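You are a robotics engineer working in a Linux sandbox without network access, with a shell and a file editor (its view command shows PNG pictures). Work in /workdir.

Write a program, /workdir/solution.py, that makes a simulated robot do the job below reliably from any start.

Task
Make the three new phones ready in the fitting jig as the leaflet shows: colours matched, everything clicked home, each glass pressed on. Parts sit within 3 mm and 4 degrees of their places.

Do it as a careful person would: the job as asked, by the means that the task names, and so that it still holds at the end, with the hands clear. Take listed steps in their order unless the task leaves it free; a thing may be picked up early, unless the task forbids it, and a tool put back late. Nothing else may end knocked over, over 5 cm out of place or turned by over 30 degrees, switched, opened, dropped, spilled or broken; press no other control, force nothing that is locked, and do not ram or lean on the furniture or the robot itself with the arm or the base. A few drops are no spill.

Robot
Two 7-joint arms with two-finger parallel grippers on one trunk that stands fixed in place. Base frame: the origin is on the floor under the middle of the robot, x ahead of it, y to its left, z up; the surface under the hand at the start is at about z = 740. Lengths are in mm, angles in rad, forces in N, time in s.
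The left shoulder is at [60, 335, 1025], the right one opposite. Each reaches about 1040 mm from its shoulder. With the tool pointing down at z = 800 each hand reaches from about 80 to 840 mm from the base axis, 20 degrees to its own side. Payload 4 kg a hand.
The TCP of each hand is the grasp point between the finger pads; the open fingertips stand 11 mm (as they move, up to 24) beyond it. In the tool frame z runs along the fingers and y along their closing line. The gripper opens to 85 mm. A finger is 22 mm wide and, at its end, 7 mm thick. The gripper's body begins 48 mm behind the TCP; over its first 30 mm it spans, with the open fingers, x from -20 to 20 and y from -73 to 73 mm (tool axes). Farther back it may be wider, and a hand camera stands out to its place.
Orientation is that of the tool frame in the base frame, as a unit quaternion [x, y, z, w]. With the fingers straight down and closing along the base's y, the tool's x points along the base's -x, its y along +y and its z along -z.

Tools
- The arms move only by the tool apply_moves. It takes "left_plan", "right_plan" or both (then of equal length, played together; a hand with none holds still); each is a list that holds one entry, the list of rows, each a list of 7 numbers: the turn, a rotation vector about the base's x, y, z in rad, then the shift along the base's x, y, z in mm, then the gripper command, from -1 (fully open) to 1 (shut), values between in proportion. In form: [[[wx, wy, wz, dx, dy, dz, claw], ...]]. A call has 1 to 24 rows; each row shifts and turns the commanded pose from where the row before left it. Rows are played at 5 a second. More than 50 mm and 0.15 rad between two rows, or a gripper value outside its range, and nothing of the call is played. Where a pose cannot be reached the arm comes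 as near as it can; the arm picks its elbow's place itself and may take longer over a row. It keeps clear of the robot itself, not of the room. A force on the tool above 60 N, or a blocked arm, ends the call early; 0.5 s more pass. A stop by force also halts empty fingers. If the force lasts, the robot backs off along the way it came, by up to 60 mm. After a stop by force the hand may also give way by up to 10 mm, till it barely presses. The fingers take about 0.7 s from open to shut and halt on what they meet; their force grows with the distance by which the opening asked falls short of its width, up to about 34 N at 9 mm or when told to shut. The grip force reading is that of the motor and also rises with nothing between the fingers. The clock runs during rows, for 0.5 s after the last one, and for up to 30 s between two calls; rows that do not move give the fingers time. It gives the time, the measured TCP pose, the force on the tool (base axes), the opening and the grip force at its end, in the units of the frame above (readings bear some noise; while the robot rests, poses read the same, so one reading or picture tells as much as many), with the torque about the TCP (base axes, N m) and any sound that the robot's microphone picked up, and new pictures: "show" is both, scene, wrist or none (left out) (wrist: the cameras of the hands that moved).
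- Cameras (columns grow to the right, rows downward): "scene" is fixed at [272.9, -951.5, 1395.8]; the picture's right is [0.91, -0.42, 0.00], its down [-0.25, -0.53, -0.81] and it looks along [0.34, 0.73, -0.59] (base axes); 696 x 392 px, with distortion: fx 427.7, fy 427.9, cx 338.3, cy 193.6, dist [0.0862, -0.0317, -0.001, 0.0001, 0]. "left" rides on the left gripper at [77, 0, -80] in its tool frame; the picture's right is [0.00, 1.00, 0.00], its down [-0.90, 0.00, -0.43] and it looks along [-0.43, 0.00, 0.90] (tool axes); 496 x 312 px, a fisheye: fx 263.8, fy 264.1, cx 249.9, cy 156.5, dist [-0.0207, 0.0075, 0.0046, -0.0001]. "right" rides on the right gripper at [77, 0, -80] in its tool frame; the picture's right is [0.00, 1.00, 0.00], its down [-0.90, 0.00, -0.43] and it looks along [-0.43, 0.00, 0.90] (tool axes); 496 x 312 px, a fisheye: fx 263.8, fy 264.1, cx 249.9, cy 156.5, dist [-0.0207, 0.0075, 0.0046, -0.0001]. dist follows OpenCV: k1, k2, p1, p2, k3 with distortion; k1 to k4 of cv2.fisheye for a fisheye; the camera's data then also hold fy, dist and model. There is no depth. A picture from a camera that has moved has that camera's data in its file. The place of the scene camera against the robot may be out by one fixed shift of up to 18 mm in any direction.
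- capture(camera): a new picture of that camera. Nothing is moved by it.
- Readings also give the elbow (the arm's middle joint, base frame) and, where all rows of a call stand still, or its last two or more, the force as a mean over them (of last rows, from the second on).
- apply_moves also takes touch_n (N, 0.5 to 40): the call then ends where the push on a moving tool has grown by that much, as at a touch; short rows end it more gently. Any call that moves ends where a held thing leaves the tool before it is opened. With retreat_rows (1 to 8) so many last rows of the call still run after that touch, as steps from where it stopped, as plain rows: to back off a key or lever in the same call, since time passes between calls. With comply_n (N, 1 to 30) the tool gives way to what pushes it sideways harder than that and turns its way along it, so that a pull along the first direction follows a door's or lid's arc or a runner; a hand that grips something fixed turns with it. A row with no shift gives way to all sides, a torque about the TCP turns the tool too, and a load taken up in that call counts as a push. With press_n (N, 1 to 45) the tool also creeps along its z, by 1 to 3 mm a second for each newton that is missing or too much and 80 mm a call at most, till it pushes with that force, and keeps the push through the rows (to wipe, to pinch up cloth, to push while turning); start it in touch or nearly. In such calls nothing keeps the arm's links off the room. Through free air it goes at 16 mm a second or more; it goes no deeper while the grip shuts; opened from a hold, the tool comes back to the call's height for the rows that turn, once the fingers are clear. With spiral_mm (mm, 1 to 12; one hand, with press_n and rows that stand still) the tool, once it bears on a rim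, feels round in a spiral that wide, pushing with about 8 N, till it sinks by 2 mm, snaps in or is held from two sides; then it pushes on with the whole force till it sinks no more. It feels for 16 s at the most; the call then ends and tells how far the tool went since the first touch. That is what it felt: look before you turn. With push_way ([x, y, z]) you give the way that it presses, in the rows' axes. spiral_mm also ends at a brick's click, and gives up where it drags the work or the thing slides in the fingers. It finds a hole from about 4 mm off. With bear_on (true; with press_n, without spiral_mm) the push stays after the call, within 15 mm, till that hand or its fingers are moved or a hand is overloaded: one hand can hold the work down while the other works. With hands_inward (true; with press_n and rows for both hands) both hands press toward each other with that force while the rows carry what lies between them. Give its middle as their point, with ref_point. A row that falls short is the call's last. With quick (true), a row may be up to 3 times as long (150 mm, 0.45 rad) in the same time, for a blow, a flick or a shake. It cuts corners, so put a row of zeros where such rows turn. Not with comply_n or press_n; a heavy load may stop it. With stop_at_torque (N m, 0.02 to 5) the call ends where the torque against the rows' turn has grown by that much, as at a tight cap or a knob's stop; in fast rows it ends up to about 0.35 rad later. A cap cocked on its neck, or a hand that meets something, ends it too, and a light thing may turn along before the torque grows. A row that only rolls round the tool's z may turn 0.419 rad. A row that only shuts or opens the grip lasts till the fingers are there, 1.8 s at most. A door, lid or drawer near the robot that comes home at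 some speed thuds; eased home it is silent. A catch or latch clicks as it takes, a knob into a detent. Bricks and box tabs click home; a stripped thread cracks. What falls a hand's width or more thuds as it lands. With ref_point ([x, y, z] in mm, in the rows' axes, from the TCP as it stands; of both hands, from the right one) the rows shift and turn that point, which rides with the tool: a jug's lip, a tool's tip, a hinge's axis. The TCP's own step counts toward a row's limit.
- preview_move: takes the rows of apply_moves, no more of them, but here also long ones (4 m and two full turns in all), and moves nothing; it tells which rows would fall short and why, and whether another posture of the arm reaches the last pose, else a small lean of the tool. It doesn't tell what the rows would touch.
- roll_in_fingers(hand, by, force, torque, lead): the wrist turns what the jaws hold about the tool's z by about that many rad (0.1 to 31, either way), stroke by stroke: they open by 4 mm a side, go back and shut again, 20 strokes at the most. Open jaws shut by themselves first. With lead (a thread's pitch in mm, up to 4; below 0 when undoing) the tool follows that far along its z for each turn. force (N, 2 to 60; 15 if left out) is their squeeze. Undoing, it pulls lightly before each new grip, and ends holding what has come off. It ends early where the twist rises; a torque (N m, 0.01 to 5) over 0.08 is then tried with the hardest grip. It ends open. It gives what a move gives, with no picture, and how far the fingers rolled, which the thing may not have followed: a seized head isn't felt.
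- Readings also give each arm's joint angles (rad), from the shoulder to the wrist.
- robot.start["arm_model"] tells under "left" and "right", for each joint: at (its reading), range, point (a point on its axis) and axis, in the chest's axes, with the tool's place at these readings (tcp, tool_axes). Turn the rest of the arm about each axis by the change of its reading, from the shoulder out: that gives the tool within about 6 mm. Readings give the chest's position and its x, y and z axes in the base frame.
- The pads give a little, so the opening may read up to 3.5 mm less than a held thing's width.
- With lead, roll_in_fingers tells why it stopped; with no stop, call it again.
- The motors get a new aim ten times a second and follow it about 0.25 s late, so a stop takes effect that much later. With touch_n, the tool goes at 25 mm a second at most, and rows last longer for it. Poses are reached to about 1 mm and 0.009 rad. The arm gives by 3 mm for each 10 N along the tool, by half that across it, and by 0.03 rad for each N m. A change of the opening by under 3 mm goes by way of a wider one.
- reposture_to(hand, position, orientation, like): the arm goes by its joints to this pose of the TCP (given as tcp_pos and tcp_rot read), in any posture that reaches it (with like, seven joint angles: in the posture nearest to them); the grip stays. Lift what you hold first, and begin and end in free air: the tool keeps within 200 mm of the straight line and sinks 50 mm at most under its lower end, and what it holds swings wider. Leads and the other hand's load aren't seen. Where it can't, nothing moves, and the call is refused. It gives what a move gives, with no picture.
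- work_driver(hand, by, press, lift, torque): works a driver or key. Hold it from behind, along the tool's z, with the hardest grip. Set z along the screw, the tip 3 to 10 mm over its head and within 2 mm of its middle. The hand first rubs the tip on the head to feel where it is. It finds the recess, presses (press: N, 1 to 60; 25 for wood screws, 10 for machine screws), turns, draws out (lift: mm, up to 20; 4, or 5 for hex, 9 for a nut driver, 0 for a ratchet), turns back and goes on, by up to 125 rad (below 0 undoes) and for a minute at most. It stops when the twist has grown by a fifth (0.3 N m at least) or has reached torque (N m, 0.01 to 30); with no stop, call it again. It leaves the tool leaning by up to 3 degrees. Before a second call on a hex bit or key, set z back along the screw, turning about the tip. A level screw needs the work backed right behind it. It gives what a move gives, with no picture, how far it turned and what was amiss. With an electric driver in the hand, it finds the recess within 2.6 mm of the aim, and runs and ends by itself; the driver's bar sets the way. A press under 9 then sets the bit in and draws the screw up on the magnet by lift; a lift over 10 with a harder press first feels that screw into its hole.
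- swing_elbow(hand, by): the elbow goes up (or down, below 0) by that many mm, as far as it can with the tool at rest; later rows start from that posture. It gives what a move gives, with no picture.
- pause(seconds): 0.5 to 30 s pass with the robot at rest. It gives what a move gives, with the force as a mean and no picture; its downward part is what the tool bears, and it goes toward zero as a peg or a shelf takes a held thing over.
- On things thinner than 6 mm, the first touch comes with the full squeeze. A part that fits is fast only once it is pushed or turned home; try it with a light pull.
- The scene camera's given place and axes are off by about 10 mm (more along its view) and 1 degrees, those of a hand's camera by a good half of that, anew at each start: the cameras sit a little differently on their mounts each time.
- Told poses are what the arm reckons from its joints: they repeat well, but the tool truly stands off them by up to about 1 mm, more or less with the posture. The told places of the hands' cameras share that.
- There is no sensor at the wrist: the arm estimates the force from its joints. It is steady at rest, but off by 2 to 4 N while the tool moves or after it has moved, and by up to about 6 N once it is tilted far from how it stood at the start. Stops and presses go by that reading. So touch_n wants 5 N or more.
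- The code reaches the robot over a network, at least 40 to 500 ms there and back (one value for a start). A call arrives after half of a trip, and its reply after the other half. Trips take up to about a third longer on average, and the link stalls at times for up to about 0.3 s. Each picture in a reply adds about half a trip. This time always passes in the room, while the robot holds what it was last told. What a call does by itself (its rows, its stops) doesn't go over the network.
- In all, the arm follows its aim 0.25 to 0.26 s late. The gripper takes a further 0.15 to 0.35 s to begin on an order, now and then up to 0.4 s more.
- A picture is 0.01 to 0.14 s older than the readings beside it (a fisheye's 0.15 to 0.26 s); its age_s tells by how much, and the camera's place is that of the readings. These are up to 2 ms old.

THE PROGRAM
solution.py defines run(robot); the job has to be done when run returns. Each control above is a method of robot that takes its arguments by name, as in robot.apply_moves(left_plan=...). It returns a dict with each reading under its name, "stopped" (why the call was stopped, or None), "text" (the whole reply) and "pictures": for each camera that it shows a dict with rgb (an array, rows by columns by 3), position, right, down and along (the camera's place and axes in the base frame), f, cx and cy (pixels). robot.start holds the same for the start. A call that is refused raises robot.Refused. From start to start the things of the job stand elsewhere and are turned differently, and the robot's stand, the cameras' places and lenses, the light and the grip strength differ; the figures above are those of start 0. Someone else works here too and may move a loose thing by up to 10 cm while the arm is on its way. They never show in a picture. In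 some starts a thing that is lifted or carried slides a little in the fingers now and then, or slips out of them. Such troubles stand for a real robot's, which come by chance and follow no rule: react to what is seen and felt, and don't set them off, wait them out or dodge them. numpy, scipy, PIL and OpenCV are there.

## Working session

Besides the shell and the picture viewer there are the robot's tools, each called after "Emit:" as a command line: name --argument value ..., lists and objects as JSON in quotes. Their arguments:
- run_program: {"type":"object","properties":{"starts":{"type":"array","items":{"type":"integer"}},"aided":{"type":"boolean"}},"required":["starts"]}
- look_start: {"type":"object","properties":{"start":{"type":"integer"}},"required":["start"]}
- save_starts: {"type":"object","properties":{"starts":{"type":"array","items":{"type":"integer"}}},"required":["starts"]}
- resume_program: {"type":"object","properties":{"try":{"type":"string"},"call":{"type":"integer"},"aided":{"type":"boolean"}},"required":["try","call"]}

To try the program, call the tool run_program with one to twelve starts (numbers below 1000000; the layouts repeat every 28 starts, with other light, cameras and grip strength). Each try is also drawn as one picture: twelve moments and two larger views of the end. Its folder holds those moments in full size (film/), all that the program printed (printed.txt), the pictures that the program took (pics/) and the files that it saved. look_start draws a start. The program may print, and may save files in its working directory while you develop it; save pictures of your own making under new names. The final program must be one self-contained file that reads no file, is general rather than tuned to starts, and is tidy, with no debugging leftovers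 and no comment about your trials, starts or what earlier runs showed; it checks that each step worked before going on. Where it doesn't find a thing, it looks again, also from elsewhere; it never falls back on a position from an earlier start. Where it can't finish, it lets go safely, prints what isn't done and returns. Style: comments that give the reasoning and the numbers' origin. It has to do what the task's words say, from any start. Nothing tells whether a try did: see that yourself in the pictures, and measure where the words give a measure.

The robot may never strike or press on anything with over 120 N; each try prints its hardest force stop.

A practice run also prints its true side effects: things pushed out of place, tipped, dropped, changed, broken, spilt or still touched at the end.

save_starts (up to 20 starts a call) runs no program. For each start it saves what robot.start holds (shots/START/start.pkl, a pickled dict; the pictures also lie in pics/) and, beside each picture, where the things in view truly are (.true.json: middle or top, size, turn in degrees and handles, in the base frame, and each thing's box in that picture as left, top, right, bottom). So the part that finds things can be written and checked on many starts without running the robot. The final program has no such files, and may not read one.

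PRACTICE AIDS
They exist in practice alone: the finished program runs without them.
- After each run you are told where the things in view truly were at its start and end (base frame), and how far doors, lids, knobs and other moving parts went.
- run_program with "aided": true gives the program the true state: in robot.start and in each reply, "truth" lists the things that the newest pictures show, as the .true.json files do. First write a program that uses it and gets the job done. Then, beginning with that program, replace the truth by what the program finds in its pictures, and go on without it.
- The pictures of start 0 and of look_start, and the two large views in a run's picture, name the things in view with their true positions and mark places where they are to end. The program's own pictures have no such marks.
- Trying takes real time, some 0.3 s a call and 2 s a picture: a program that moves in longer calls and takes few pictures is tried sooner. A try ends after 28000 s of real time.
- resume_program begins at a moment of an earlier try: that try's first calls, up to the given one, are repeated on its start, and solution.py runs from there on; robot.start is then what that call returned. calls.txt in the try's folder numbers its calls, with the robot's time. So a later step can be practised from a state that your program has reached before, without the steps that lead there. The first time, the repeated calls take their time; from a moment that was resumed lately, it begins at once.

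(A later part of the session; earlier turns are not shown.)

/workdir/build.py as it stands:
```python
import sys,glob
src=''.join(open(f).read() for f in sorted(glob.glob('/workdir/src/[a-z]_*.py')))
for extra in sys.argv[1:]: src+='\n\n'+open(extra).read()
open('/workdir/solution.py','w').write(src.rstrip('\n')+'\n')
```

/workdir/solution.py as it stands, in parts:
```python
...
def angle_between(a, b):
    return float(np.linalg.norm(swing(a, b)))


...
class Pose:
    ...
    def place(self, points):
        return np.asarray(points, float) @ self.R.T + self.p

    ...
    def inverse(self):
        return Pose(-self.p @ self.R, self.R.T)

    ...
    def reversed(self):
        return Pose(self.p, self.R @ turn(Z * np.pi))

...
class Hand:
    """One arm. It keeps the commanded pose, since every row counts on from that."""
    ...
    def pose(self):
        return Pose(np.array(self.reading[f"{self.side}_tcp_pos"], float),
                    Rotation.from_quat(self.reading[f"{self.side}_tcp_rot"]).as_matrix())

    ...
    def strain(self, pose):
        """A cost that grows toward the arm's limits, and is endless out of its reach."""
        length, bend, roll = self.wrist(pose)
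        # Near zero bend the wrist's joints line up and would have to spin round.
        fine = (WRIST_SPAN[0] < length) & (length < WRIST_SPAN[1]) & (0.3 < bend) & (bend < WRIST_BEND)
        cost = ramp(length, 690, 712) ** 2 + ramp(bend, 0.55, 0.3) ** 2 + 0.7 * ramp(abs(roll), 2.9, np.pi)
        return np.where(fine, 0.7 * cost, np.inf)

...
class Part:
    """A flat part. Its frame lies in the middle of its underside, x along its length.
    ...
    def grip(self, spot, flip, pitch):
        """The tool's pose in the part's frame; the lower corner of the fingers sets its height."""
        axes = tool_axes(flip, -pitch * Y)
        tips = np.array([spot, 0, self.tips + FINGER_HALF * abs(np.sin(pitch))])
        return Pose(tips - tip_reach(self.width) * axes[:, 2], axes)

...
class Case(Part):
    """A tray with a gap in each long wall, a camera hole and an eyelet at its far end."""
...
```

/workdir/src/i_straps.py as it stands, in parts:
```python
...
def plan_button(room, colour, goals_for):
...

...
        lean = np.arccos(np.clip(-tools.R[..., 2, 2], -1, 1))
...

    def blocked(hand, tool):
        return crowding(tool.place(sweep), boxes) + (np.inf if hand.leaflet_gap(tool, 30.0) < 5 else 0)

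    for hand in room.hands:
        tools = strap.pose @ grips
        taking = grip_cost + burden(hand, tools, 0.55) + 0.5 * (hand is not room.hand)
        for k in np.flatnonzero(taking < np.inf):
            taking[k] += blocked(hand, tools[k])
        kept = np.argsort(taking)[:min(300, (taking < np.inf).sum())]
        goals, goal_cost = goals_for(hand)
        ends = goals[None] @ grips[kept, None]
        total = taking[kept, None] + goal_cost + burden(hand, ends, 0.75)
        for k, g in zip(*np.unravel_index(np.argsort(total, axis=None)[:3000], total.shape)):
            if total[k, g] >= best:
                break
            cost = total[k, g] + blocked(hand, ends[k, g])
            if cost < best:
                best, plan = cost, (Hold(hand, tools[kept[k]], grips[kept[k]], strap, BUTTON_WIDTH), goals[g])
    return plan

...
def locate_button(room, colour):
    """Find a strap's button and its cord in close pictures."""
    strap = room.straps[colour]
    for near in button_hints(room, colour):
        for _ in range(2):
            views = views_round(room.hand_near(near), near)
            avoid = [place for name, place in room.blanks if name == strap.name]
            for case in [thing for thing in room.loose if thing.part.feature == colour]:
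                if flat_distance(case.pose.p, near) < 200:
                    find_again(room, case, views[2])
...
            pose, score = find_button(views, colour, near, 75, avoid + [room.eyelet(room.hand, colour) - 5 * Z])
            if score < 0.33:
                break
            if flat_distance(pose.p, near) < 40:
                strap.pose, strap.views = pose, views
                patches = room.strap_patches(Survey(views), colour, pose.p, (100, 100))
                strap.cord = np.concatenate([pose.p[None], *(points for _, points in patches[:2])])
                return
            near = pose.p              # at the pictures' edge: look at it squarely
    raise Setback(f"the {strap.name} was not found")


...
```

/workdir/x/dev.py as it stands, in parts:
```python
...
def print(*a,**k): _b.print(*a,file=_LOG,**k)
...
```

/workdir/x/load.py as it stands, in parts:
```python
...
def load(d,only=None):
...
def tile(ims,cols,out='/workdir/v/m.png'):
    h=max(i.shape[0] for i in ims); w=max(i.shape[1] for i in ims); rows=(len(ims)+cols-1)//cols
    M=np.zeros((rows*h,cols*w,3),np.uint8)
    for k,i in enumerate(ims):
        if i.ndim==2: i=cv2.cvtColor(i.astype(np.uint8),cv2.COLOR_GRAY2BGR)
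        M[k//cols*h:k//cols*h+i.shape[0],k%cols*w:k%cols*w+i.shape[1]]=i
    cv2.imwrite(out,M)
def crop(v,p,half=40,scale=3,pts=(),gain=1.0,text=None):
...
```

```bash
s=s.replace('''np.concatenate([np.zeros((1, 3))] + [c for colour, c in self.cords.items() if colour != but])''','''np.concatenate([strap.cord for strap in self.straps.values() if strap is not but])''')
s=s.replace('''        return max(spots, key=merit)
''','''        return max(spots, key=merit)

    def spare_place(self, thing):
        """A pose on the table with room for a flat part and the fingers beside it."""
        return Pose.level(*self.free_spot(np.array([440, 0, TABLE]), 75, 50, but=thing))
''')
s=s.replace('''    def behind_leaflet''','''    def is_other(self, thing, pose):
        """Whether a pose is that of another part of the same kind, loose or home."""
        name = thing.part.name
        others = [other.pose for other in self.loose if other is not thing and other.part.name == name]
        others += [self.bay(self.hand, colour, part) for colour, parts in self.seated.items()
                   for part in parts if part.name == name]
        return any(flat_distance(pose.p, other.p) < 8 for other in others)

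    def behind_leaflet''')
s=s.replace('''    def search(self, part, count):
        """Note the likeliest parts of that kind in the survey."""
''','''    def search(self, part):
        """Note the likeliest parts of that kind in the survey, as many as are still wanted."""
        home = [other.name for parts in self.seated.values() for other in parts].count(part.name)
        count = (1 if isinstance(part, Case) else 3) - home
''')
s+='''
    def note_straps(self):
        """Note where the survey shows the straps."""
        for strap in self.straps.values():
            for _, points in self.strap_patches(self.survey, strap.colour, *FIELD)[:1]:
                strap.cord = points
'''
open('/workdir/src/g_room.py','w').write(s)

s=open('/workdir/src/b_hand.py').read()
s=s.replace('''    def listen(self):
        """What the microphone has picked up since it was last asked."""
        heard, self.heard = self.heard, ""
        return heard
''','''    def listen(self):
        """Forget the sounds so far."""
        self.heard = ""

    def has_heard(self, sound):
        return sound is not None and sound in self.heard
''')
s=s.replace('''    def wound_yaw(''','''    def leaning_out(self, pose):
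        """The pose, leaning about the TCP as far as it takes to reach it."""
        about = np.cross(heading(self.bearing(pose.p)), Z)
        for _ in range(10):
            if self.wrist(pose)[0] > WRIST_SPAN[1] - 1:
                pose = Pose(pose.p, turn(0.03 * about) @ pose.R)
        return self.drawn_in(pose)

    def wound_yaw(''')
s=s.replace('''    def lift(self, by):
        """Straight up from wherever a press or a stop has left the hand."""
        count = int(np.ceil(by / 20))
        self.play([[0, 0, 0, 0, 0, by / count]] * count + [REST])
        self.resync()
''','''    def ease_off(self):
        """Take the push off the work, lest the fingers jump down as they open; the arm gives 0.3 mm a newton."""
        push = self.reading[f"{self.side}_wrist_force"][2]
        if push > 6:
            self.play([[0, 0, 0, 0, 0, 0.3 * (push - 3)], REST])

    def lift(self, by):
        """Straight up from wherever a press or a stop has left the hand."""
        count = int(np.ceil(by / 15))
        stopped = self.play([[0, 0, 0, 0, 0, by / count]] * count + [REST])
        self.resync()
        if stopped:
            raise Setback(f"the {self.side} hand was stopped as it rose ({stopped})")
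''')
open('/workdir/src/b_hand.py','w').write(s)
s=open('/workdir/x/load.py').read()
s=s.replace("room.stands,room.loose,room.blanks,room.buttons,room.cords=[],[],[],{},{};","room.stands,room.loose,room.blanks=[],[],[]; room.straps={c:Strap(c) for c in COLOURS};")
open('/workdir/x/load.py','w').write(s)
E
cat > t11.py <<'E'
exec(open('x/load.py').read())
for d in RUNS[int(sys.argv[1])::2]:
    H,V=load(d); room=room_of(H,V)
    for part in [Case(c) for c in COLOURS]+[Phone(),Bumper(),Glass()]: room.search(part)
    room.note_straps(); out=[]
    t0=time.time()
    for th in room.loose:
        if not th.part.two_ways and abs(th.pose.yaw)>1.57: th.pose=th.pose.reversed()
        r=[]
        for c in ([th.part.feature] if 'case' in th.part.name else COLOURS):
            h=plan_part(room,th,lambda hand:room.bay(hand,c,th.part))
            r.append('--' if h is None else h.hand.side[0]+'%d'%np.degrees(angle_between(h.grip.R[:,2],-Z))+('r' if abs(h.tool.R[2,1]-th.pose.R[2,1])>0.05 else ''))
        out.append(th.part.name[-5:][0]+':'+','.join(r)+('*' if any(th.overlaps(o) for o in room.loose if o is not th) else ''))
    print(d[-2:],H['left'].jig.p[:2].round(),' '.join(out),'%.1fs'%(time.time()-t0))
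    for i,v in enumerate(V):
        if isinstance(v.tag,tuple) and v.tag[0]=='button' and v.tag[2]==0:
            c=np.array(v.tag[1]); W=[V[i],V[i+1],V[i+2] if V[i+2].chart('pink',c[None]-10*X)[1][0] else V[i+3]]
            col=max(COLOURS,key=lambda k:sum(w.chart(k,c[None]+[0,0,2])[0][0] for w in V[i:i+4]))
            P,s=find_button(W,col,c,75,[t.pose.place(Case.EYELET-3*Z) for t in room.loose if t.part.feature==col]); room.straps[col].pose=P
            t0=time.time(); plan=plan_button(room,col,lambda hand:in_holder(room,hand,col)); how='hole'
            if plan is None: how='table'; sp=room.free_spot(np.array([440,0,740.]),50,50,room.straps[col]); plan=plan_button(room,col,lambda hand:on_table(sp))
            lean=lambda p:np.degrees(angle_between(p.R[:,2],-Z))
            print('    ',col,'%.2f'%s,P.p.round(),'e%.0f'%flat_distance(P.p,c),'tilt %.0f'%np.degrees(P.tilt),hole_is_free(room,col),how,plan and '%s pick %.0f put %.0f tilt %.0f strap %.0f'%(plan[0].hand.side,lean(plan[0].tool),lean(plan[1]@plan[0].grip),np.degrees(plan[1].tilt),np.degrees(plan[1].yaw)),'%.0fs'%(time.time()-t0))
E
python3 t11.py 0 > /tmp/a 2>&1 & python3 t11.py 1 > /tmp/b 2>&1; wait; cat /tmp/a /tmp/b
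```

```text
28 [ 572. -116.]  :l0  :l0  :r0 p:l0,l0,l12 p:l0,l0,l12 p:l0,l0,l12 u:r0,r0,r0 u:r0,r0,r0 u:r0,r0,r0 g:r8,r8,r8 g:r0,r0,r0 g:r0,r0,r0 2.4s
     pink 0.55 [592. 189. 750.] e2 tilt 54 True hole right pick 40 put 15 tilt 0 strap 0 0s
     blue 0.54 [ 576. -294.  749.] e3 tilt 48 True hole right pick 33 put 15 tilt 0 strap 0 0s
     green 0.57 [ 482. -227.  758.] e1 tilt 4 True hole right pick 4 put 0 tilt 0 strap 0 0s
31 [572.  85.]  :l0  :l0  :l0 p:l0,l0,l0 p:l0,l0,l0 p:l0,l0,l0 u:r8,r0,r0 u:l0,l0,l0 u:l4,l4,l4 g:r8,r0,r0 g:r8,r0,r0 g:r8,r0,r0 3.7s
     blue 0.63 [436. 178. 747.] e3 tilt 85 True table left pick 3 put 19 tilt 63 strap 83 0s
     pink 0.67 [769.  95. 755.] e0 tilt 3 True hole left pick 10 put 7 tilt 0 strap 0 0s
     green 0.55 [668.  -7. 754.] e1 tilt 14 True hole left pick 1 put 15 tilt 0 strap 0 0s
34 [572. -15.]  :l0  :l0  :l4 p:l0,l0,l0 p:l0,l0,l0 p:l0,l0,l0 u:r0,r0,r0 u:r0,r0,r0 u:r0,r0,r0 g:r0r,r0r,r0r g:r0,r0,r0 g:r0,r0,r0 4.1s
     green 0.54 [538. 225. 754.] e1 tilt 3 True hole left pick 13 put 15 tilt 0 strap 0 1s
     pink 0.58 [ 753. -135.  750.] e3 tilt 47 True hole left pick 40 put 1 tilt 8 strap 0 0s
     blue 0.63 [753. -70. 753.] e1 tilt 14 True hole left pick 20 put 7 tilt 0 strap 0 0s
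38 [ 622. -115.]  :l0  :l0  :r4 p:l4,l4,-- p:l4,l8,-- p:l8,l8,-- u:r0,r0,r0 u:r0,r0,r0 u:r0,r0,r0 g:r0,r0,r0 g:r20,r20,r20 g:r4,r4,r4 4.0s
     green 0.61 [530. 121. 751.] e2 tilt 49 True hole right pick 35 put 15 tilt 0 strap 0 0s
     pink 0.60 [ 811. -276.  752.] e1 tilt 4 True hole right pick 16 put 16 tilt 8 strap 15 0s
     blue 0.63 [ 526. -152.  753.] e1 tilt 17 True hole right pick 9 put 15 tilt 0 strap -30 1s
45 [572. -66.]  :l0  :l0  :r0 p:l0,l0,l4 p:l0,l0,l4 p:l8,l8,l8 u:r0,r0,r0 u:l0,l0,l4 u:r0,r0,r0 g:r0,r0,r0 g:r8,r8,r8 g:r0r,r0r,r0r 3.6s
     blue 0.53 [554. 140. 751.] e2 tilt 50 True hole left pick 29 put 22 tilt 0 strap 120 0s
     pink 0.65 [620. 129. 753.] e1 tilt 4 True hole left pick 4 put 7 tilt 0 strap 0 0s
     green 0.55 [554.  91. 757.] e1 tilt 14 True hole right pick 6 put 7 tilt 0 strap 0 0s
47 [623. -65.]  :l0  :l0  :l8 p:l4,l4,l12 p:l4,l4,l12 p:l4,l4,l12 u:r0,r0,r0 u:r0,r0,r0 u:r0,r0,r0 g:r20r,r20r,r20r g:r0,r0,r0 g:r0,r0,r0 4.3s
     pink 0.63 [638. 236. 751.] e3 tilt 48 True hole right pick 25 put 22 tilt 0 strap 0 0s
     green 0.65 [468. 131. 755.] e1 tilt 2 True hole right pick 8 put 7 tilt 0 strap 0 1s
     blue 0.71 [ 800. -220.  753.] e1 tilt 13 True hole right pick 18 put 7 tilt 0 strap 0 0s
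29 [623. -66.]  :l0  :l0  :l8 p:l4,l4,l12 p:l4,l4,l12 p:l12,l12,l12 u:r0,r0,r0 u:r0,r0,r0 u:r0,r0,r0 g:r4,r4,r4 g:r4,r4,r4 g:r4,r4,r4 3.0s
     green 0.59 [511.  43. 753.] e1 tilt 12 True hole right pick 17 put 7 tilt 0 strap 0 1s
     pink 0.65 [ 785. -192.  753.] e1 tilt 11 True hole right pick 20 put 15 tilt 0 strap 0 0s
     blue 0.52 [722. -98. 749.] e3 tilt 48 True table left pick 19 put 24 tilt 43 strap 90 0s
32 [621. -15.]  :l0  :l0  :l0 p:l4,l4,l4 p:l4,l4,l4 p:l4,l4,l4 u:r4,r0,r0 u:r4,r0,r0 u:r4,r0,r0 g:r16r,r16r,r16r g:r4,r4,r4 g:r4,r4,r4 4.2s
     pink 0.58 [517. 169. 755.] e1 tilt 3 False hole left pick 5 put 7 tilt 0 strap 0 1s
     blue 0.58 [ 527. -157.  750.] e2 tilt 50 True table None 0s
     green 0.58 [709. -16. 759.] e1 tilt 3 True hole right pick 11 put 7 tilt 0 strap 0 0s
36 [572. -15.]  :l0  :l0  :l4r p:l0,l0,l0 p:l0,l0,l0 p:l0,l0,l0 u:r0,r0,r0 u:r0,r0,r0 u:r0,r0,r0 g:r0,r0,r0 g:r0,r0,r0 g:r8,r8,r8 4.5s
     green 0.60 [377. 118. 753.] e0 tilt 2 True hole right pick 2 put 0 tilt 0 strap 0 1s
     pink 0.54 [668.  34. 754.] e1 tilt 9 True hole left pick 9 put 0 tilt 0 strap 0 0s
     blue 0.57 [762. -71. 750.] e3 tilt 48 False hole left pick 20 put 27 tilt 8 strap 30 0s
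43 [573. -66.]  :l0  :l4r  :l0 p:l0,l0,l4 p:l0,l0,l4 p:l8,l8,l8 u:r0,r0,r0 u:l0,l0,l4 u:r0,r0,r0 g:r0,r0,r0 g:r0,r0,r0 g:r0,r0,r0 3.4s
     green 0.57 [479. 343. 755.] e0 tilt 3 True hole right pick 18 put 15 tilt 0 strap 0 0s
     pink 0.60 [613. 169. 753.] e0 tilt 3 True hole left pick 5 put 7 tilt 0 strap 0 0s
     blue 0.65 [ 743. -158.  755.] e1 tilt 10 True hole right pick 10 put 0 tilt 0 strap 0 0s
46 [622. -15.]  :l0  :l0  :l0 p:l0,l0,l4 p:l4,l4,l4 p:l4,l4,l4 u:r4,r0,r0 u:r4,r0,r0 u:r4,r0,r0 g:r20r,r20r,r20r g:r4,r4,r4 g:r4,r0,r0 4.3s
     green 0.38 [647. 306. 746.] e55 tilt 88 True table None 0s
     pink 0.43 [554. 173. 751.] e3 tilt 49 False hole left pick 41 put 7 tilt 8 strap 30 0s
     blue 0.53 [772. 116. 746.] e3 tilt 83 True table left pick 14 put 34 tilt 63 strap 66 0s
```

```bash
cd /workdir && df -h . | tail -1 && du -sh runs && ls runs/013_start29 | head -5 && ls runs/013_start29/pics | head -4
python3 - <<'E'
s=open('src/i_straps.py').read()
s=s.replace('''                avoid.append(case.pose.place(Case.EYELET - 3 * Z))
''','''                avoid += [way.place(Case.EYELET - 2 * Z) for way in (case.pose, case.pose.reversed())]
''')
s=s.replace('''    def burden(hand, tools):
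        """The hand's lean counts against a pose; past 0.8 the gripper's body nears the table."""
        lean = np.arccos(np.clip(-tools.R[..., 2, 2], -1, 1))
        return np.where(lean < 0.8, (lean / 0.4) ** 2, np.inf) + hand.strain(tools)
''','''    def burden(hand, tools, most):
        lean = np.arccos(np.clip(-tools.R[..., 2, 2], -1, 1))
        return np.where(lean < most, (lean / 0.4) ** 2, np.inf) + hand.strain(tools)
''')
s=s.replace("grip_cost + burden(hand, tools) +","grip_cost + burden(hand, tools, 0.55) +").replace("burden(hand, ends)","burden(hand, ends, 0.75)")
open('src/i_straps.py','w').write(s)
E
cat > x/trace.py <<'E'
import functools as _f, traceback as _tb
LAST={'truth':[]}
_l2=Hand.look
def _look2(self):
    v=_l2(self); LAST['truth']=v.truth or []; LAST['n']=v.n; return v
Hand.look=_look2
_N={'phone':'compact phone','bumper':'front bumper','glass':'screen glass'}
def _tr(name,p):
    n=_N.get(name,'strap button' if 'strap' in name else 'compact case')
    T=[t for t in LAST['truth'] if t['name']==n]
    if not T: return ''
    t=min(T,key=lambda t:np.linalg.norm(np.array(t['centre'])-p))
    return f"| true-est {np.array(t['centre'])-p} yaw {t['yaw']+90:.0f} tilt {t['tilt']}"
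def _ps(p): return f"{p.p} y{np.degrees(p.yaw):.1f} t{np.degrees(p.tilt):.1f}"
def _thing(t):
    if isinstance(t,Loose): return f"{t.part.name} {_ps(t.pose)} "+_tr(t.part.name,t.pose.place([7.5*isinstance(t.part,Case),0,t.part.size[2]/2]))
    return f"{t.colour} {_ps(t.pose)} "+_tr('strap',t.pose.place([0,0,-3]))
def _lean(p): return int(np.degrees(angle_between(p.R[:,2],-Z)))
def _wrap(name,after=None,before=None):
    f=globals()[name]
    @_f.wraps(f)
    def g(*a,**k):
        if before: print(before(*a,**k))
        r=f(*a,**k)
        if after:
            s=after(r,*a,**k)
            if s: print('  ',s)
        return r
    globals()[name]=g
_wrap('fit_part',before=lambda room,part,c:f"== {part.name} -> {c} t={room.hand.reading['time']} pic {NSHOT[0]}")
_wrap('park_strap',before=lambda room,c:f"== park {c} t={room.hand.reading['time']} pic {NSHOT[0]}")
_wrap('pin_strap',before=lambda room,c:f"== pin {c} t={room.hand.reading['time']} pic {NSHOT[0]}")
_wrap('find_again',lambda r,room,t,v:f"p{v.n} find {r} {_thing(t)}")
_wrap('take_part',lambda h,room,t,g:h and f"took {h.hand.side} w{h.hand.width} pitch {_lean(h.grip)} tool yaw {np.degrees(h.hand.yaw):.0f} {_thing(t)}")
_wrap('find_button',lambda r,V,c,near,*a:f"p{V[0].n} button score {r[1]:.2f} near {near[:2]} "+('' if r[0] is None else _ps(r[0])+_tr('strap',r[0].place([0,0,-3]))))
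_wrap('plan_button',lambda r,room,c,g:'no plan' if r is None else f"plan {r[0].hand.side} pick {_lean(r[0].tool)} put {_lean(r[1]@r[0].grip)} goal {_ps(r[1])}")
_wrap('take_button',lambda r,room,h:f"took w{h.hand.width}")
_wrap('lower_part',lambda tool,h,goal:f"touch err {h.hand.pose.p-tool.p} rot {Rotation.from_matrix(h.hand.pose.R@tool.R.T).as_rotvec()*1000} F {h.hand.reading[h.hand.side+'_wrist_force']}")
_wrap('let_go',before=lambda h:f"   release {_ps(h.hand.pose@h.grip.inverse())} F {h.hand.reading[h.hand.side+'_wrist_force']} w{h.hand.width} heard {h.hand.heard!r}")
_wrap('lies_at',lambda r,hand,t,g:f"p{LAST['n']} lies {None if r is None else np.round(r,1)} {_thing(t)}")
_wrap('push_on',lambda r,hand,p,o,f:f"pushed {p} heard {hand.heard!r}")
_ih=Part.in_hand
def _in_hand(self,e,v):
    p=_ih(self,e,v)
    if p is None: print(f'   p{v.n} in hand None')
    else:
        d=e.inverse()@p; print(f'   p{v.n} in hand',d.p,Rotation.from_matrix(d.R).as_rotvec()*1000,_tr(self.name,p.place([7.5*isinstance(self,Case),0,self.size[2]/2])))
    return p
Part.in_hand=_in_hand
_run=run
def run(robot):
    try: _run(robot)
    except BaseException: print(_tb.format_exc()); raise
    print('END t',robot.pause(seconds=0.5)['time'],'pics',NSHOT[0])
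E
python3 build.py x/dev.py x/trace.py && python3 -c "import ast;ast.parse(open('solution.py').read())" && wc -l solution.py
```

```text
/dev/vda        252G  2.0G   80G   3% /
553M	runs
calls.txt
film
film.png
p000.pkl
p001.pkl
000_left.json
000_left.png
000_right.json
000_right.png
2027 solution.py
```

Emit:
run_program --starts '[35,36]' --aided true

```text
start 35: the program crashed; ended at 87 s after 55 calls; force stops 0; side effects: none; picture: runs/014_start35/film.png
truly, at the start (base frame, mm): compact case middle [554.0, 143.0, 743.0], turned -88.0 degrees; screen glass middle [720.0, -280.0, 757.0], turned -91.0 degrees; compact case middle [534.0, 357.0, 743.0], turned -80.0 degrees; screen glass middle [728.0, -391.0, 757.0], turned 7.0 degrees; compact case middle [494.0, 247.0, 743.0], turned -80.0 degrees; screen glass middle [714.0, -507.0, 754.0], turned -106.0 degrees; compact phone middle [714.0, 357.0, 755.0], turned -92.0 degrees; front bumper middle [395.0, -215.0, 754.0], turned -70.0 degrees; strap button middle [431.0, -12.0, 750.0], turned -107.0 degrees; compact phone middle [711.0, 269.0, 755.0], turned -92.0 degrees; front bumper middle [427.0, -300.0, 754.0], turned -70.0 degrees; strap button middle [663.0, -183.0, 754.0], turned -35.0 degrees; compact phone middle [709.0, 181.0, 755.0], turned -92.0 degrees; front bumper middle [458.0, -384.0, 754.0], turned -70.0 degrees; strap button middle [380.0, 60.0, 750.0], turned -5.0 degrees; hand strap middle [481.0, -22.0, 752.0]
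truly, at the end (base frame, mm): compact case middle [554.0, 143.0, 743.0], turned -88.0 degrees; screen glass middle [720.0, -280.0, 757.0], turned -91.0 degrees; compact case middle [534.0, 357.0, 743.0], turned -80.0 degrees; screen glass middle [728.0, -391.0, 757.0], turned 7.0 degrees; compact case middle [494.0, 247.0, 743.0], turned -80.0 degrees; screen glass middle [714.0, -507.0, 754.0], turned -106.0 degrees; compact phone middle [714.0, 357.0, 755.0], turned -92.0 degrees; front bumper middle [395.0, -215.0, 754.0], turned -70.0 degrees; strap button middle [431.0, -12.0, 750.0], turned -107.0 degrees; compact phone middle [711.0, 269.0, 755.0], turned -92.0 degrees; front bumper middle [427.0, -300.0, 754.0], turned -70.0 degrees; strap button middle [663.0, -183.0, 754.0], turned -35.0 degrees; compact phone middle [709.0, 181.0, 755.0], turned -92.0 degrees; front bumper middle [458.0, -384.0, 754.0], turned -70.0 degrees; strap button middle [380.0, 60.0, 750.0], turned -5.0 degrees; strap holder middle [694.0, -65.0, 745.0], turned -90.0 degrees
Traceback (most recent call last):
  File "solution.py", line 2025, in run
    try: _run(robot)
         ~~~~^^^^^^^
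  File "solution.py", line 1933, in run
    assemble(room, undone)
    ~~~~~~~~^^^^^^^^^^^^^^
  File "solution.py", line 1919, in assemble
    clear_straps(room)
    ~~~~~~~~~~~~^^^^^^
  File "solution.py", line 1909, in clear_straps
    if persist(room, 5, park_strap, colour) is not False:
       ~~~~~~~^^^^^^^^^^^^^^^^^^^^^^^^^^^^^
  File "solution.py", line 1890, in persist
    return step(room, *arguments) is not False
           ~~~~^^^^^^^^^^^^^^^^^^
  File "solution.py", line 1997, in g
    r=f(*a,**k)
  File "solution.py", line 1805, in park_strap
    locate_button(room, colour)
    ~~~~~~~~~~~~~^^^^^^^^^^^^^^
  File "solution.py", line 1724, in locate_button
    views = views_round(room.hand_near(near), near)
                        ~~~~~~~~~~~~~~^^^^^^
  File "solution.py", line 1239, in hand_near
    self.use(self.hands[point[1] < 0])
             ~~~~~~~~~~^^^^^^^^^^^^^^
TypeError: list indices must be integers or slices, not numpy.bool

start 36: the program crashed; ended at 480 s after 220 calls; force stops 0; side effects: none; picture: runs/014_start36/film.png
truly, at the start (base frame, mm): compact case middle [560.0, 205.0, 743.0], turned -88.0 degrees; screen glass middle [704.0, -203.0, 757.0], turned 94.0 degrees; compact case middle [552.0, 415.0, 743.0], turned -81.0 degrees; screen glass middle [679.0, -432.0, 757.0], turned 164.0 degrees; compact case middle [458.0, 306.0, 743.0], turned -105.0 degrees; screen glass middle [792.0, -437.0, 755.0], turned -99.0 degrees; compact phone middle [712.0, 373.0, 755.0], turned -90.0 degrees; front bumper middle [550.0, -255.0, 754.0], turned -95.0 degrees; strap button middle [667.0, 33.0, 750.0], turned -167.0 degrees; compact phone middle [712.0, 285.0, 755.0], turned -90.0 degrees; front bumper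 middle [543.0, -344.0, 754.0], turned -95.0 degrees; strap button middle [765.0, -72.0, 747.0], turned -112.0 degrees; compact phone middle [712.0, 197.0, 755.0], turned -90.0 degrees; front bumper middle [536.0, -434.0, 754.0], turned -95.0 degrees; strap button middle [377.0, 118.0, 750.0], turned 24.0 degrees; phone rest middle [712.0, 285.0, 745.0], turned -90.0 degrees
truly, at the end (base frame, mm): compact case middle [560.0, 205.0, 743.0], turned -88.0 degrees; screen glass middle [704.0, -203.0, 757.0], turned 94.0 degrees; compact case middle [552.0, 415.0, 743.0], turned -81.0 degrees; screen glass middle [679.0, -432.0, 757.0], turned 164.0 degrees; compact case middle [458.0, 306.0, 743.0], turned -105.0 degrees; screen glass middle [792.0, -437.0, 755.0], turned -99.0 degrees; compact phone middle [712.0, 373.0, 755.0], turned -90.0 degrees; front bumper middle [550.0, -255.0, 754.0], turned -95.0 degrees; strap button middle [717.0, 54.0, 750.0], turned -153.0 degrees; compact phone middle [712.0, 285.0, 755.0], turned -90.0 degrees; front bumper middle [543.0, -344.0, 754.0], turned -95.0 degrees; strap button middle [765.0, -72.0, 747.0], turned -112.0 degrees; compact phone middle [712.0, 197.0, 755.0], turned -90.0 degrees; front bumper middle [536.0, -434.0, 754.0], turned -95.0 degrees; strap button middle [377.0, 118.0, 750.0], turned 24.0 degrees; hand strap middle [745.0, 96.0, 747.0]
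Traceback (most recent call last):
  File "solution.py", line 2025, in run
    try: _run(robot)
         ~~~~^^^^^^^
  File "solution.py", line 1933, in run
    assemble(room, undone)
    ~~~~~~~~^^^^^^^^^^^^^^
  File "solution.py", line 1919, in assemble
    clear_straps(room)
    ~~~~~~~~~~~~^^^^^^
  File "solution.py", line 1909, in clear_straps
    if persist(room, 5, park_strap, colour) is not False:
       ~~~~~~~^^^^^^^^^^^^^^^^^^^^^^^^^^^^^
  File "solution.py", line 1890, in persist
    return step(room, *arguments) is not False
           ~~~~^^^^^^^^^^^^^^^^^^
  File "solution.py", line 1997, in g
    r=f(*a,**k)
  File "solution.py", line 1805, in park_strap
    locate_button(room, colour)
    ~~~~~~~~~~~~~^^^^^^^^^^^^^^
  File "solution.py", line 1724, in locate_button
    views = views_round(room.hand_near(near), near)
                        ~~~~~~~~~~~~~~^^^^^^
  File "solution.py", line 1239, in hand_near
    self.use(self.hands[point[1] < 0])
             ~~~~~~~~~~^^^^^^^^^^^^^^
TypeError: list indices must be integers or slices, not numpy.bool
```

```bash
cd /workdir && sed -i 's/self.hands\[point\[1\] < 0\]/self.hands[int(point[1] < 0)]/' src/g_room.py && wc -l src/* | tail -12 && cut -c1-210 runs/014_start36/log.txt | head -90
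```

```text
  130 src/a_base.py
  274 src/b_hand.py
  254 src/c_view.py
  126 src/d_jig.py
  217 src/e_parts.py
  169 src/f_buttons.py
  213 src/g_room.py
  216 src/h_flat.py
  259 src/i_straps.py
   80 src/j_job.py
 1938 total
== park pink t=70.4 pic 24
   p24 button score 0.59 near [670.   35.5] [668.2  33.5 754.1] y-75.5 t13.4| true-est [-1.7  0.1 -1.2] yaw -77 tilt 8
   plan left pick 13 put 0 goal [694.4  69.6 757. ] y0.0 t0.0
   took w14.1
      >> l t 133.4 [696.2  72.5 787.9] ['TOUCH']
      >> l t 146.4 [694.5  68.2 780.5] ['the left tool went since the first touch: [-1.8, -4.5, -7.5]', 'stopped in row 5 (left hand): it sank and bears again, or is held from two sides; the commanded pose is n
   release [693.   64.5 756.3] y0.2 t0.5 F [-0.5, 1.4, 0.8] w13.5 heard ''
   p30 find False pink case [552.1 203.6 740. ] y2.0 t0.0 | true-est [ 0.4  1.2 -0.5] yaw 2 tilt 0
   p28 button score 0.60 near [693.   64.5] [694.   65.2 758.9] y-14.9 t5.3| true-est [-1.2  0.  -1.9] yaw -11 tilt 0
   plan left pick 5 put 0 goal [694.4  69.6 757. ] y0.0 t0.0
   took w14.1
      >> l t 185.9 [695.3  69.3 789.7] ['TOUCH']
      >> l t 203.1 [699.   75.4 784.6] ['the left tool went since the first touch: [3.4, 6.1, -4.7]']
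   release [699.   75.2 760.4] y-0.5 t0.5 F [-4.5, -2.2, 8.2] w14.4 heard ''
   p34 find False pink case [552.1 203.6 740. ] y2.0 t0.0 | true-est [ 0.4  1.2 -0.5] yaw 2 tilt 0
   p32 button score 0.61 near [698.9  75.2] [696.5  73.1 758.4] y15.1 t4.5| true-est [-0.7  1.  -1.4] yaw 10 tilt 0
   plan left pick 4 put 0 goal [694.4  69.6 757. ] y0.0 t0.0
   took w14.1
      >> l t 239.5 [693.7  68.9 788.2] ['TOUCH']
      >> l t 248.6 [695.6  78.6 779.9] ['the left tool went since the first touch: [1.6, 9.5, -8.2]', 'stopped in row 5 (left hand): it sank and bears again, or is held from two sides; the commanded pose is now
   release [695.7  78.4 755.7] y0.2 t0.5 F [0.0, 0.8, -1.1] w13.5 heard ''
   p38 find False pink case [552.1 203.6 740. ] y2.0 t0.0 | true-est [ 0.4  1.2 -0.5] yaw 2 tilt 0
   p36 button score 0.57 near [695.7  78.4] [697.1  78.4 758.2] y-15.0 t4.9| true-est [-1.3 -0.3 -1.2] yaw -13 tilt 0
   plan left pick 4 put 0 goal [694.4  69.6 757. ] y0.0 t0.0
   took w14.1
      >> l t 283.8 [695.1  69.8 788. ] ['TOUCH']
      >> l t 301.0 [700.8  73.6 780.4] ['the left tool went since the first touch: [5.6, 3.7, -7.7]']
   release [700.7  73.6 756.2] y0.5 t0.2 F [-5.8, 6.2, 8.5] w13.5 heard ''
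Setback: the pink strap would not stand in the holder.
== park pink t=307.8 pic 40
   p42 find False pink case [552.1 203.6 740. ] y2.0 t0.0 | true-est [ 0.4  1.2 -0.5] yaw 2 tilt 0
   p40 button score 0.53 near [701.6  72.9] [699.1  75.1 760.4] y0.2 t54.0| true-est [-0.5 -0.3 -0.6] yaw -6 tilt 52
   plan left pick 19 put 37 goal [694.4  69.6 757. ] y0.0 t0.0
   took w14.1
      >> l t 342.4 [685.8  66.4 787. ] ['TOUCH']
      >> l t 359.8 [689.7  73.9 782.5] ['the left tool went since the first touch: [3.8, 7.3, -4.4]']
   release [698.8  76.5 760.1] y-0.8 t0.6 F [-2.0, 0.3, 4.0] w13.5 heard ''
   p46 find False pink case [552.1 203.6 740. ] y2.0 t0.0 | true-est [ 0.4  1.2 -0.5] yaw 2 tilt 0
   p44 button score 0.62 near [698.8  76.5] [699.2  78.6 758.2] y-30.0 t2.5| true-est [-0.3  0.4 -1.2] yaw -29 tilt 0
   plan left pick 2 put 0 goal [694.4  69.6 757. ] y0.0 t0.0
   took w13.5
      >> l t 394.8 [695.1  69.7 788.7] ['TOUCH']
      >> l t 411.9 [692.6  63.1 783. ] ['the left tool went since the first touch: [-2.7, -6.3, -5.4]']
   release [693.   62.8 758.8] y0.1 t1.1 F [4.3, -0.8, 5.5] w13.5 heard ''
   p50 find False pink case [552.1 203.6 740. ] y2.0 t0.0 | true-est [ 0.4  1.2 -0.5] yaw 2 tilt 0
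   p48 button score 0.54 near [693.   62.8] [692.4  56.  760.6] y-1.6 t51.4| true-est [-1.   0.1 -0.7] yaw 0 tilt 51
   plan right pick 17 put 37 goal [694.1  68.9 757. ] y0.0 t0.0
   took w13.5
      >> r t 458.8 [685.2  73.2 786.3] ['TOUCH']
      >> r t 475.9 [691.2  70.4 782. ] ['the right tool went since the first touch: [5.8, -2.7, -4.1]']
   release [699.8  66.4 759.7] y-1.3 t0.9 F [3.5, 3.6, 6.9] w13.5 heard ''
Traceback (most recent call last):
  File "solution.py", line 2025, in run
    try: _run(robot)
         ~~~~^^^^^^^
  File "solution.py", line 1933, in run
    assemble(room, undone)
    ~~~~~~~~^^^^^^^^^^^^^^
  File "solution.py", line 1919, in assemble
    clear_straps(room)
    ~~~~~~~~~~~~^^^^^^
  File "solution.py", line 1909, in clear_straps
    if persist(room, 5, park_strap, colour) is not False:
       ~~~~~~~^^^^^^^^^^^^^^^^^^^^^^^^^^^^^
  File "solution.py", line 1890, in persist
    return step(room, *arguments) is not False
           ~~~~^^^^^^^^^^^^^^^^^^
  File "solution.py", line 1997, in g
    r=f(*a,**k)
  File "solution.py", line 1805, in park_strap
    locate_button(room, colour)
    ~~~~~~~~~~~~~^^^^^^^^^^^^^^
  File "solution.py", line 1724, in locate_button
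    views = views_round(room.hand_near(near), near)
                        ~~~~~~~~~~~~~~^^^^^^
  File "solution.py", line 1239, in hand_near
    self.use(self.hands[point[1] < 0])
             ~~~~~~~~~~^^^^^^^^^^^^^^
TypeError: list indices must be integers or slices, not numpy.bool
```

```bash
cd /workdir && cat > t8.py <<'E'
exec(open('x/load.py').read())
H,V=load('runs/014_start36')
ims=[]
for n in (26,27,30,34,38,42,46,50):
    v=V[n]; print(n,[(t['name'],t['centre'],t['yaw']) for t in v.truth if 'holder' in t['name']])
    ims.append(crop(v,[694,70,750],60,2.6,[(np.array([[694.4,69.6,750]]),(0,255,255))],text=str(n)))
tile(ims,4)
E
python3 t8.py; grep -n "" runs/014_start36/calls.txt | sed -n '62,74p' | cut -c1-260
```

```text
26 []
27 []
30 []
34 []
38 []
42 []
46 []
50 []
62:62 110.8 s apply_moves
63:63 116.2 s apply_moves
64:64 117.4 s apply_moves
65:65 117.6 s capture
66:66 118.7 s apply_moves
67:67 120.7 s apply_moves
68:68 122.2 s apply_moves
69:69 123.2 s apply_moves
70:70 127.8 s apply_moves
71:71 129.3 s apply_moves
72:72 130.3 s apply_moves
73:73 131.2 s apply_moves
74:74 133.4 s apply_moves
```

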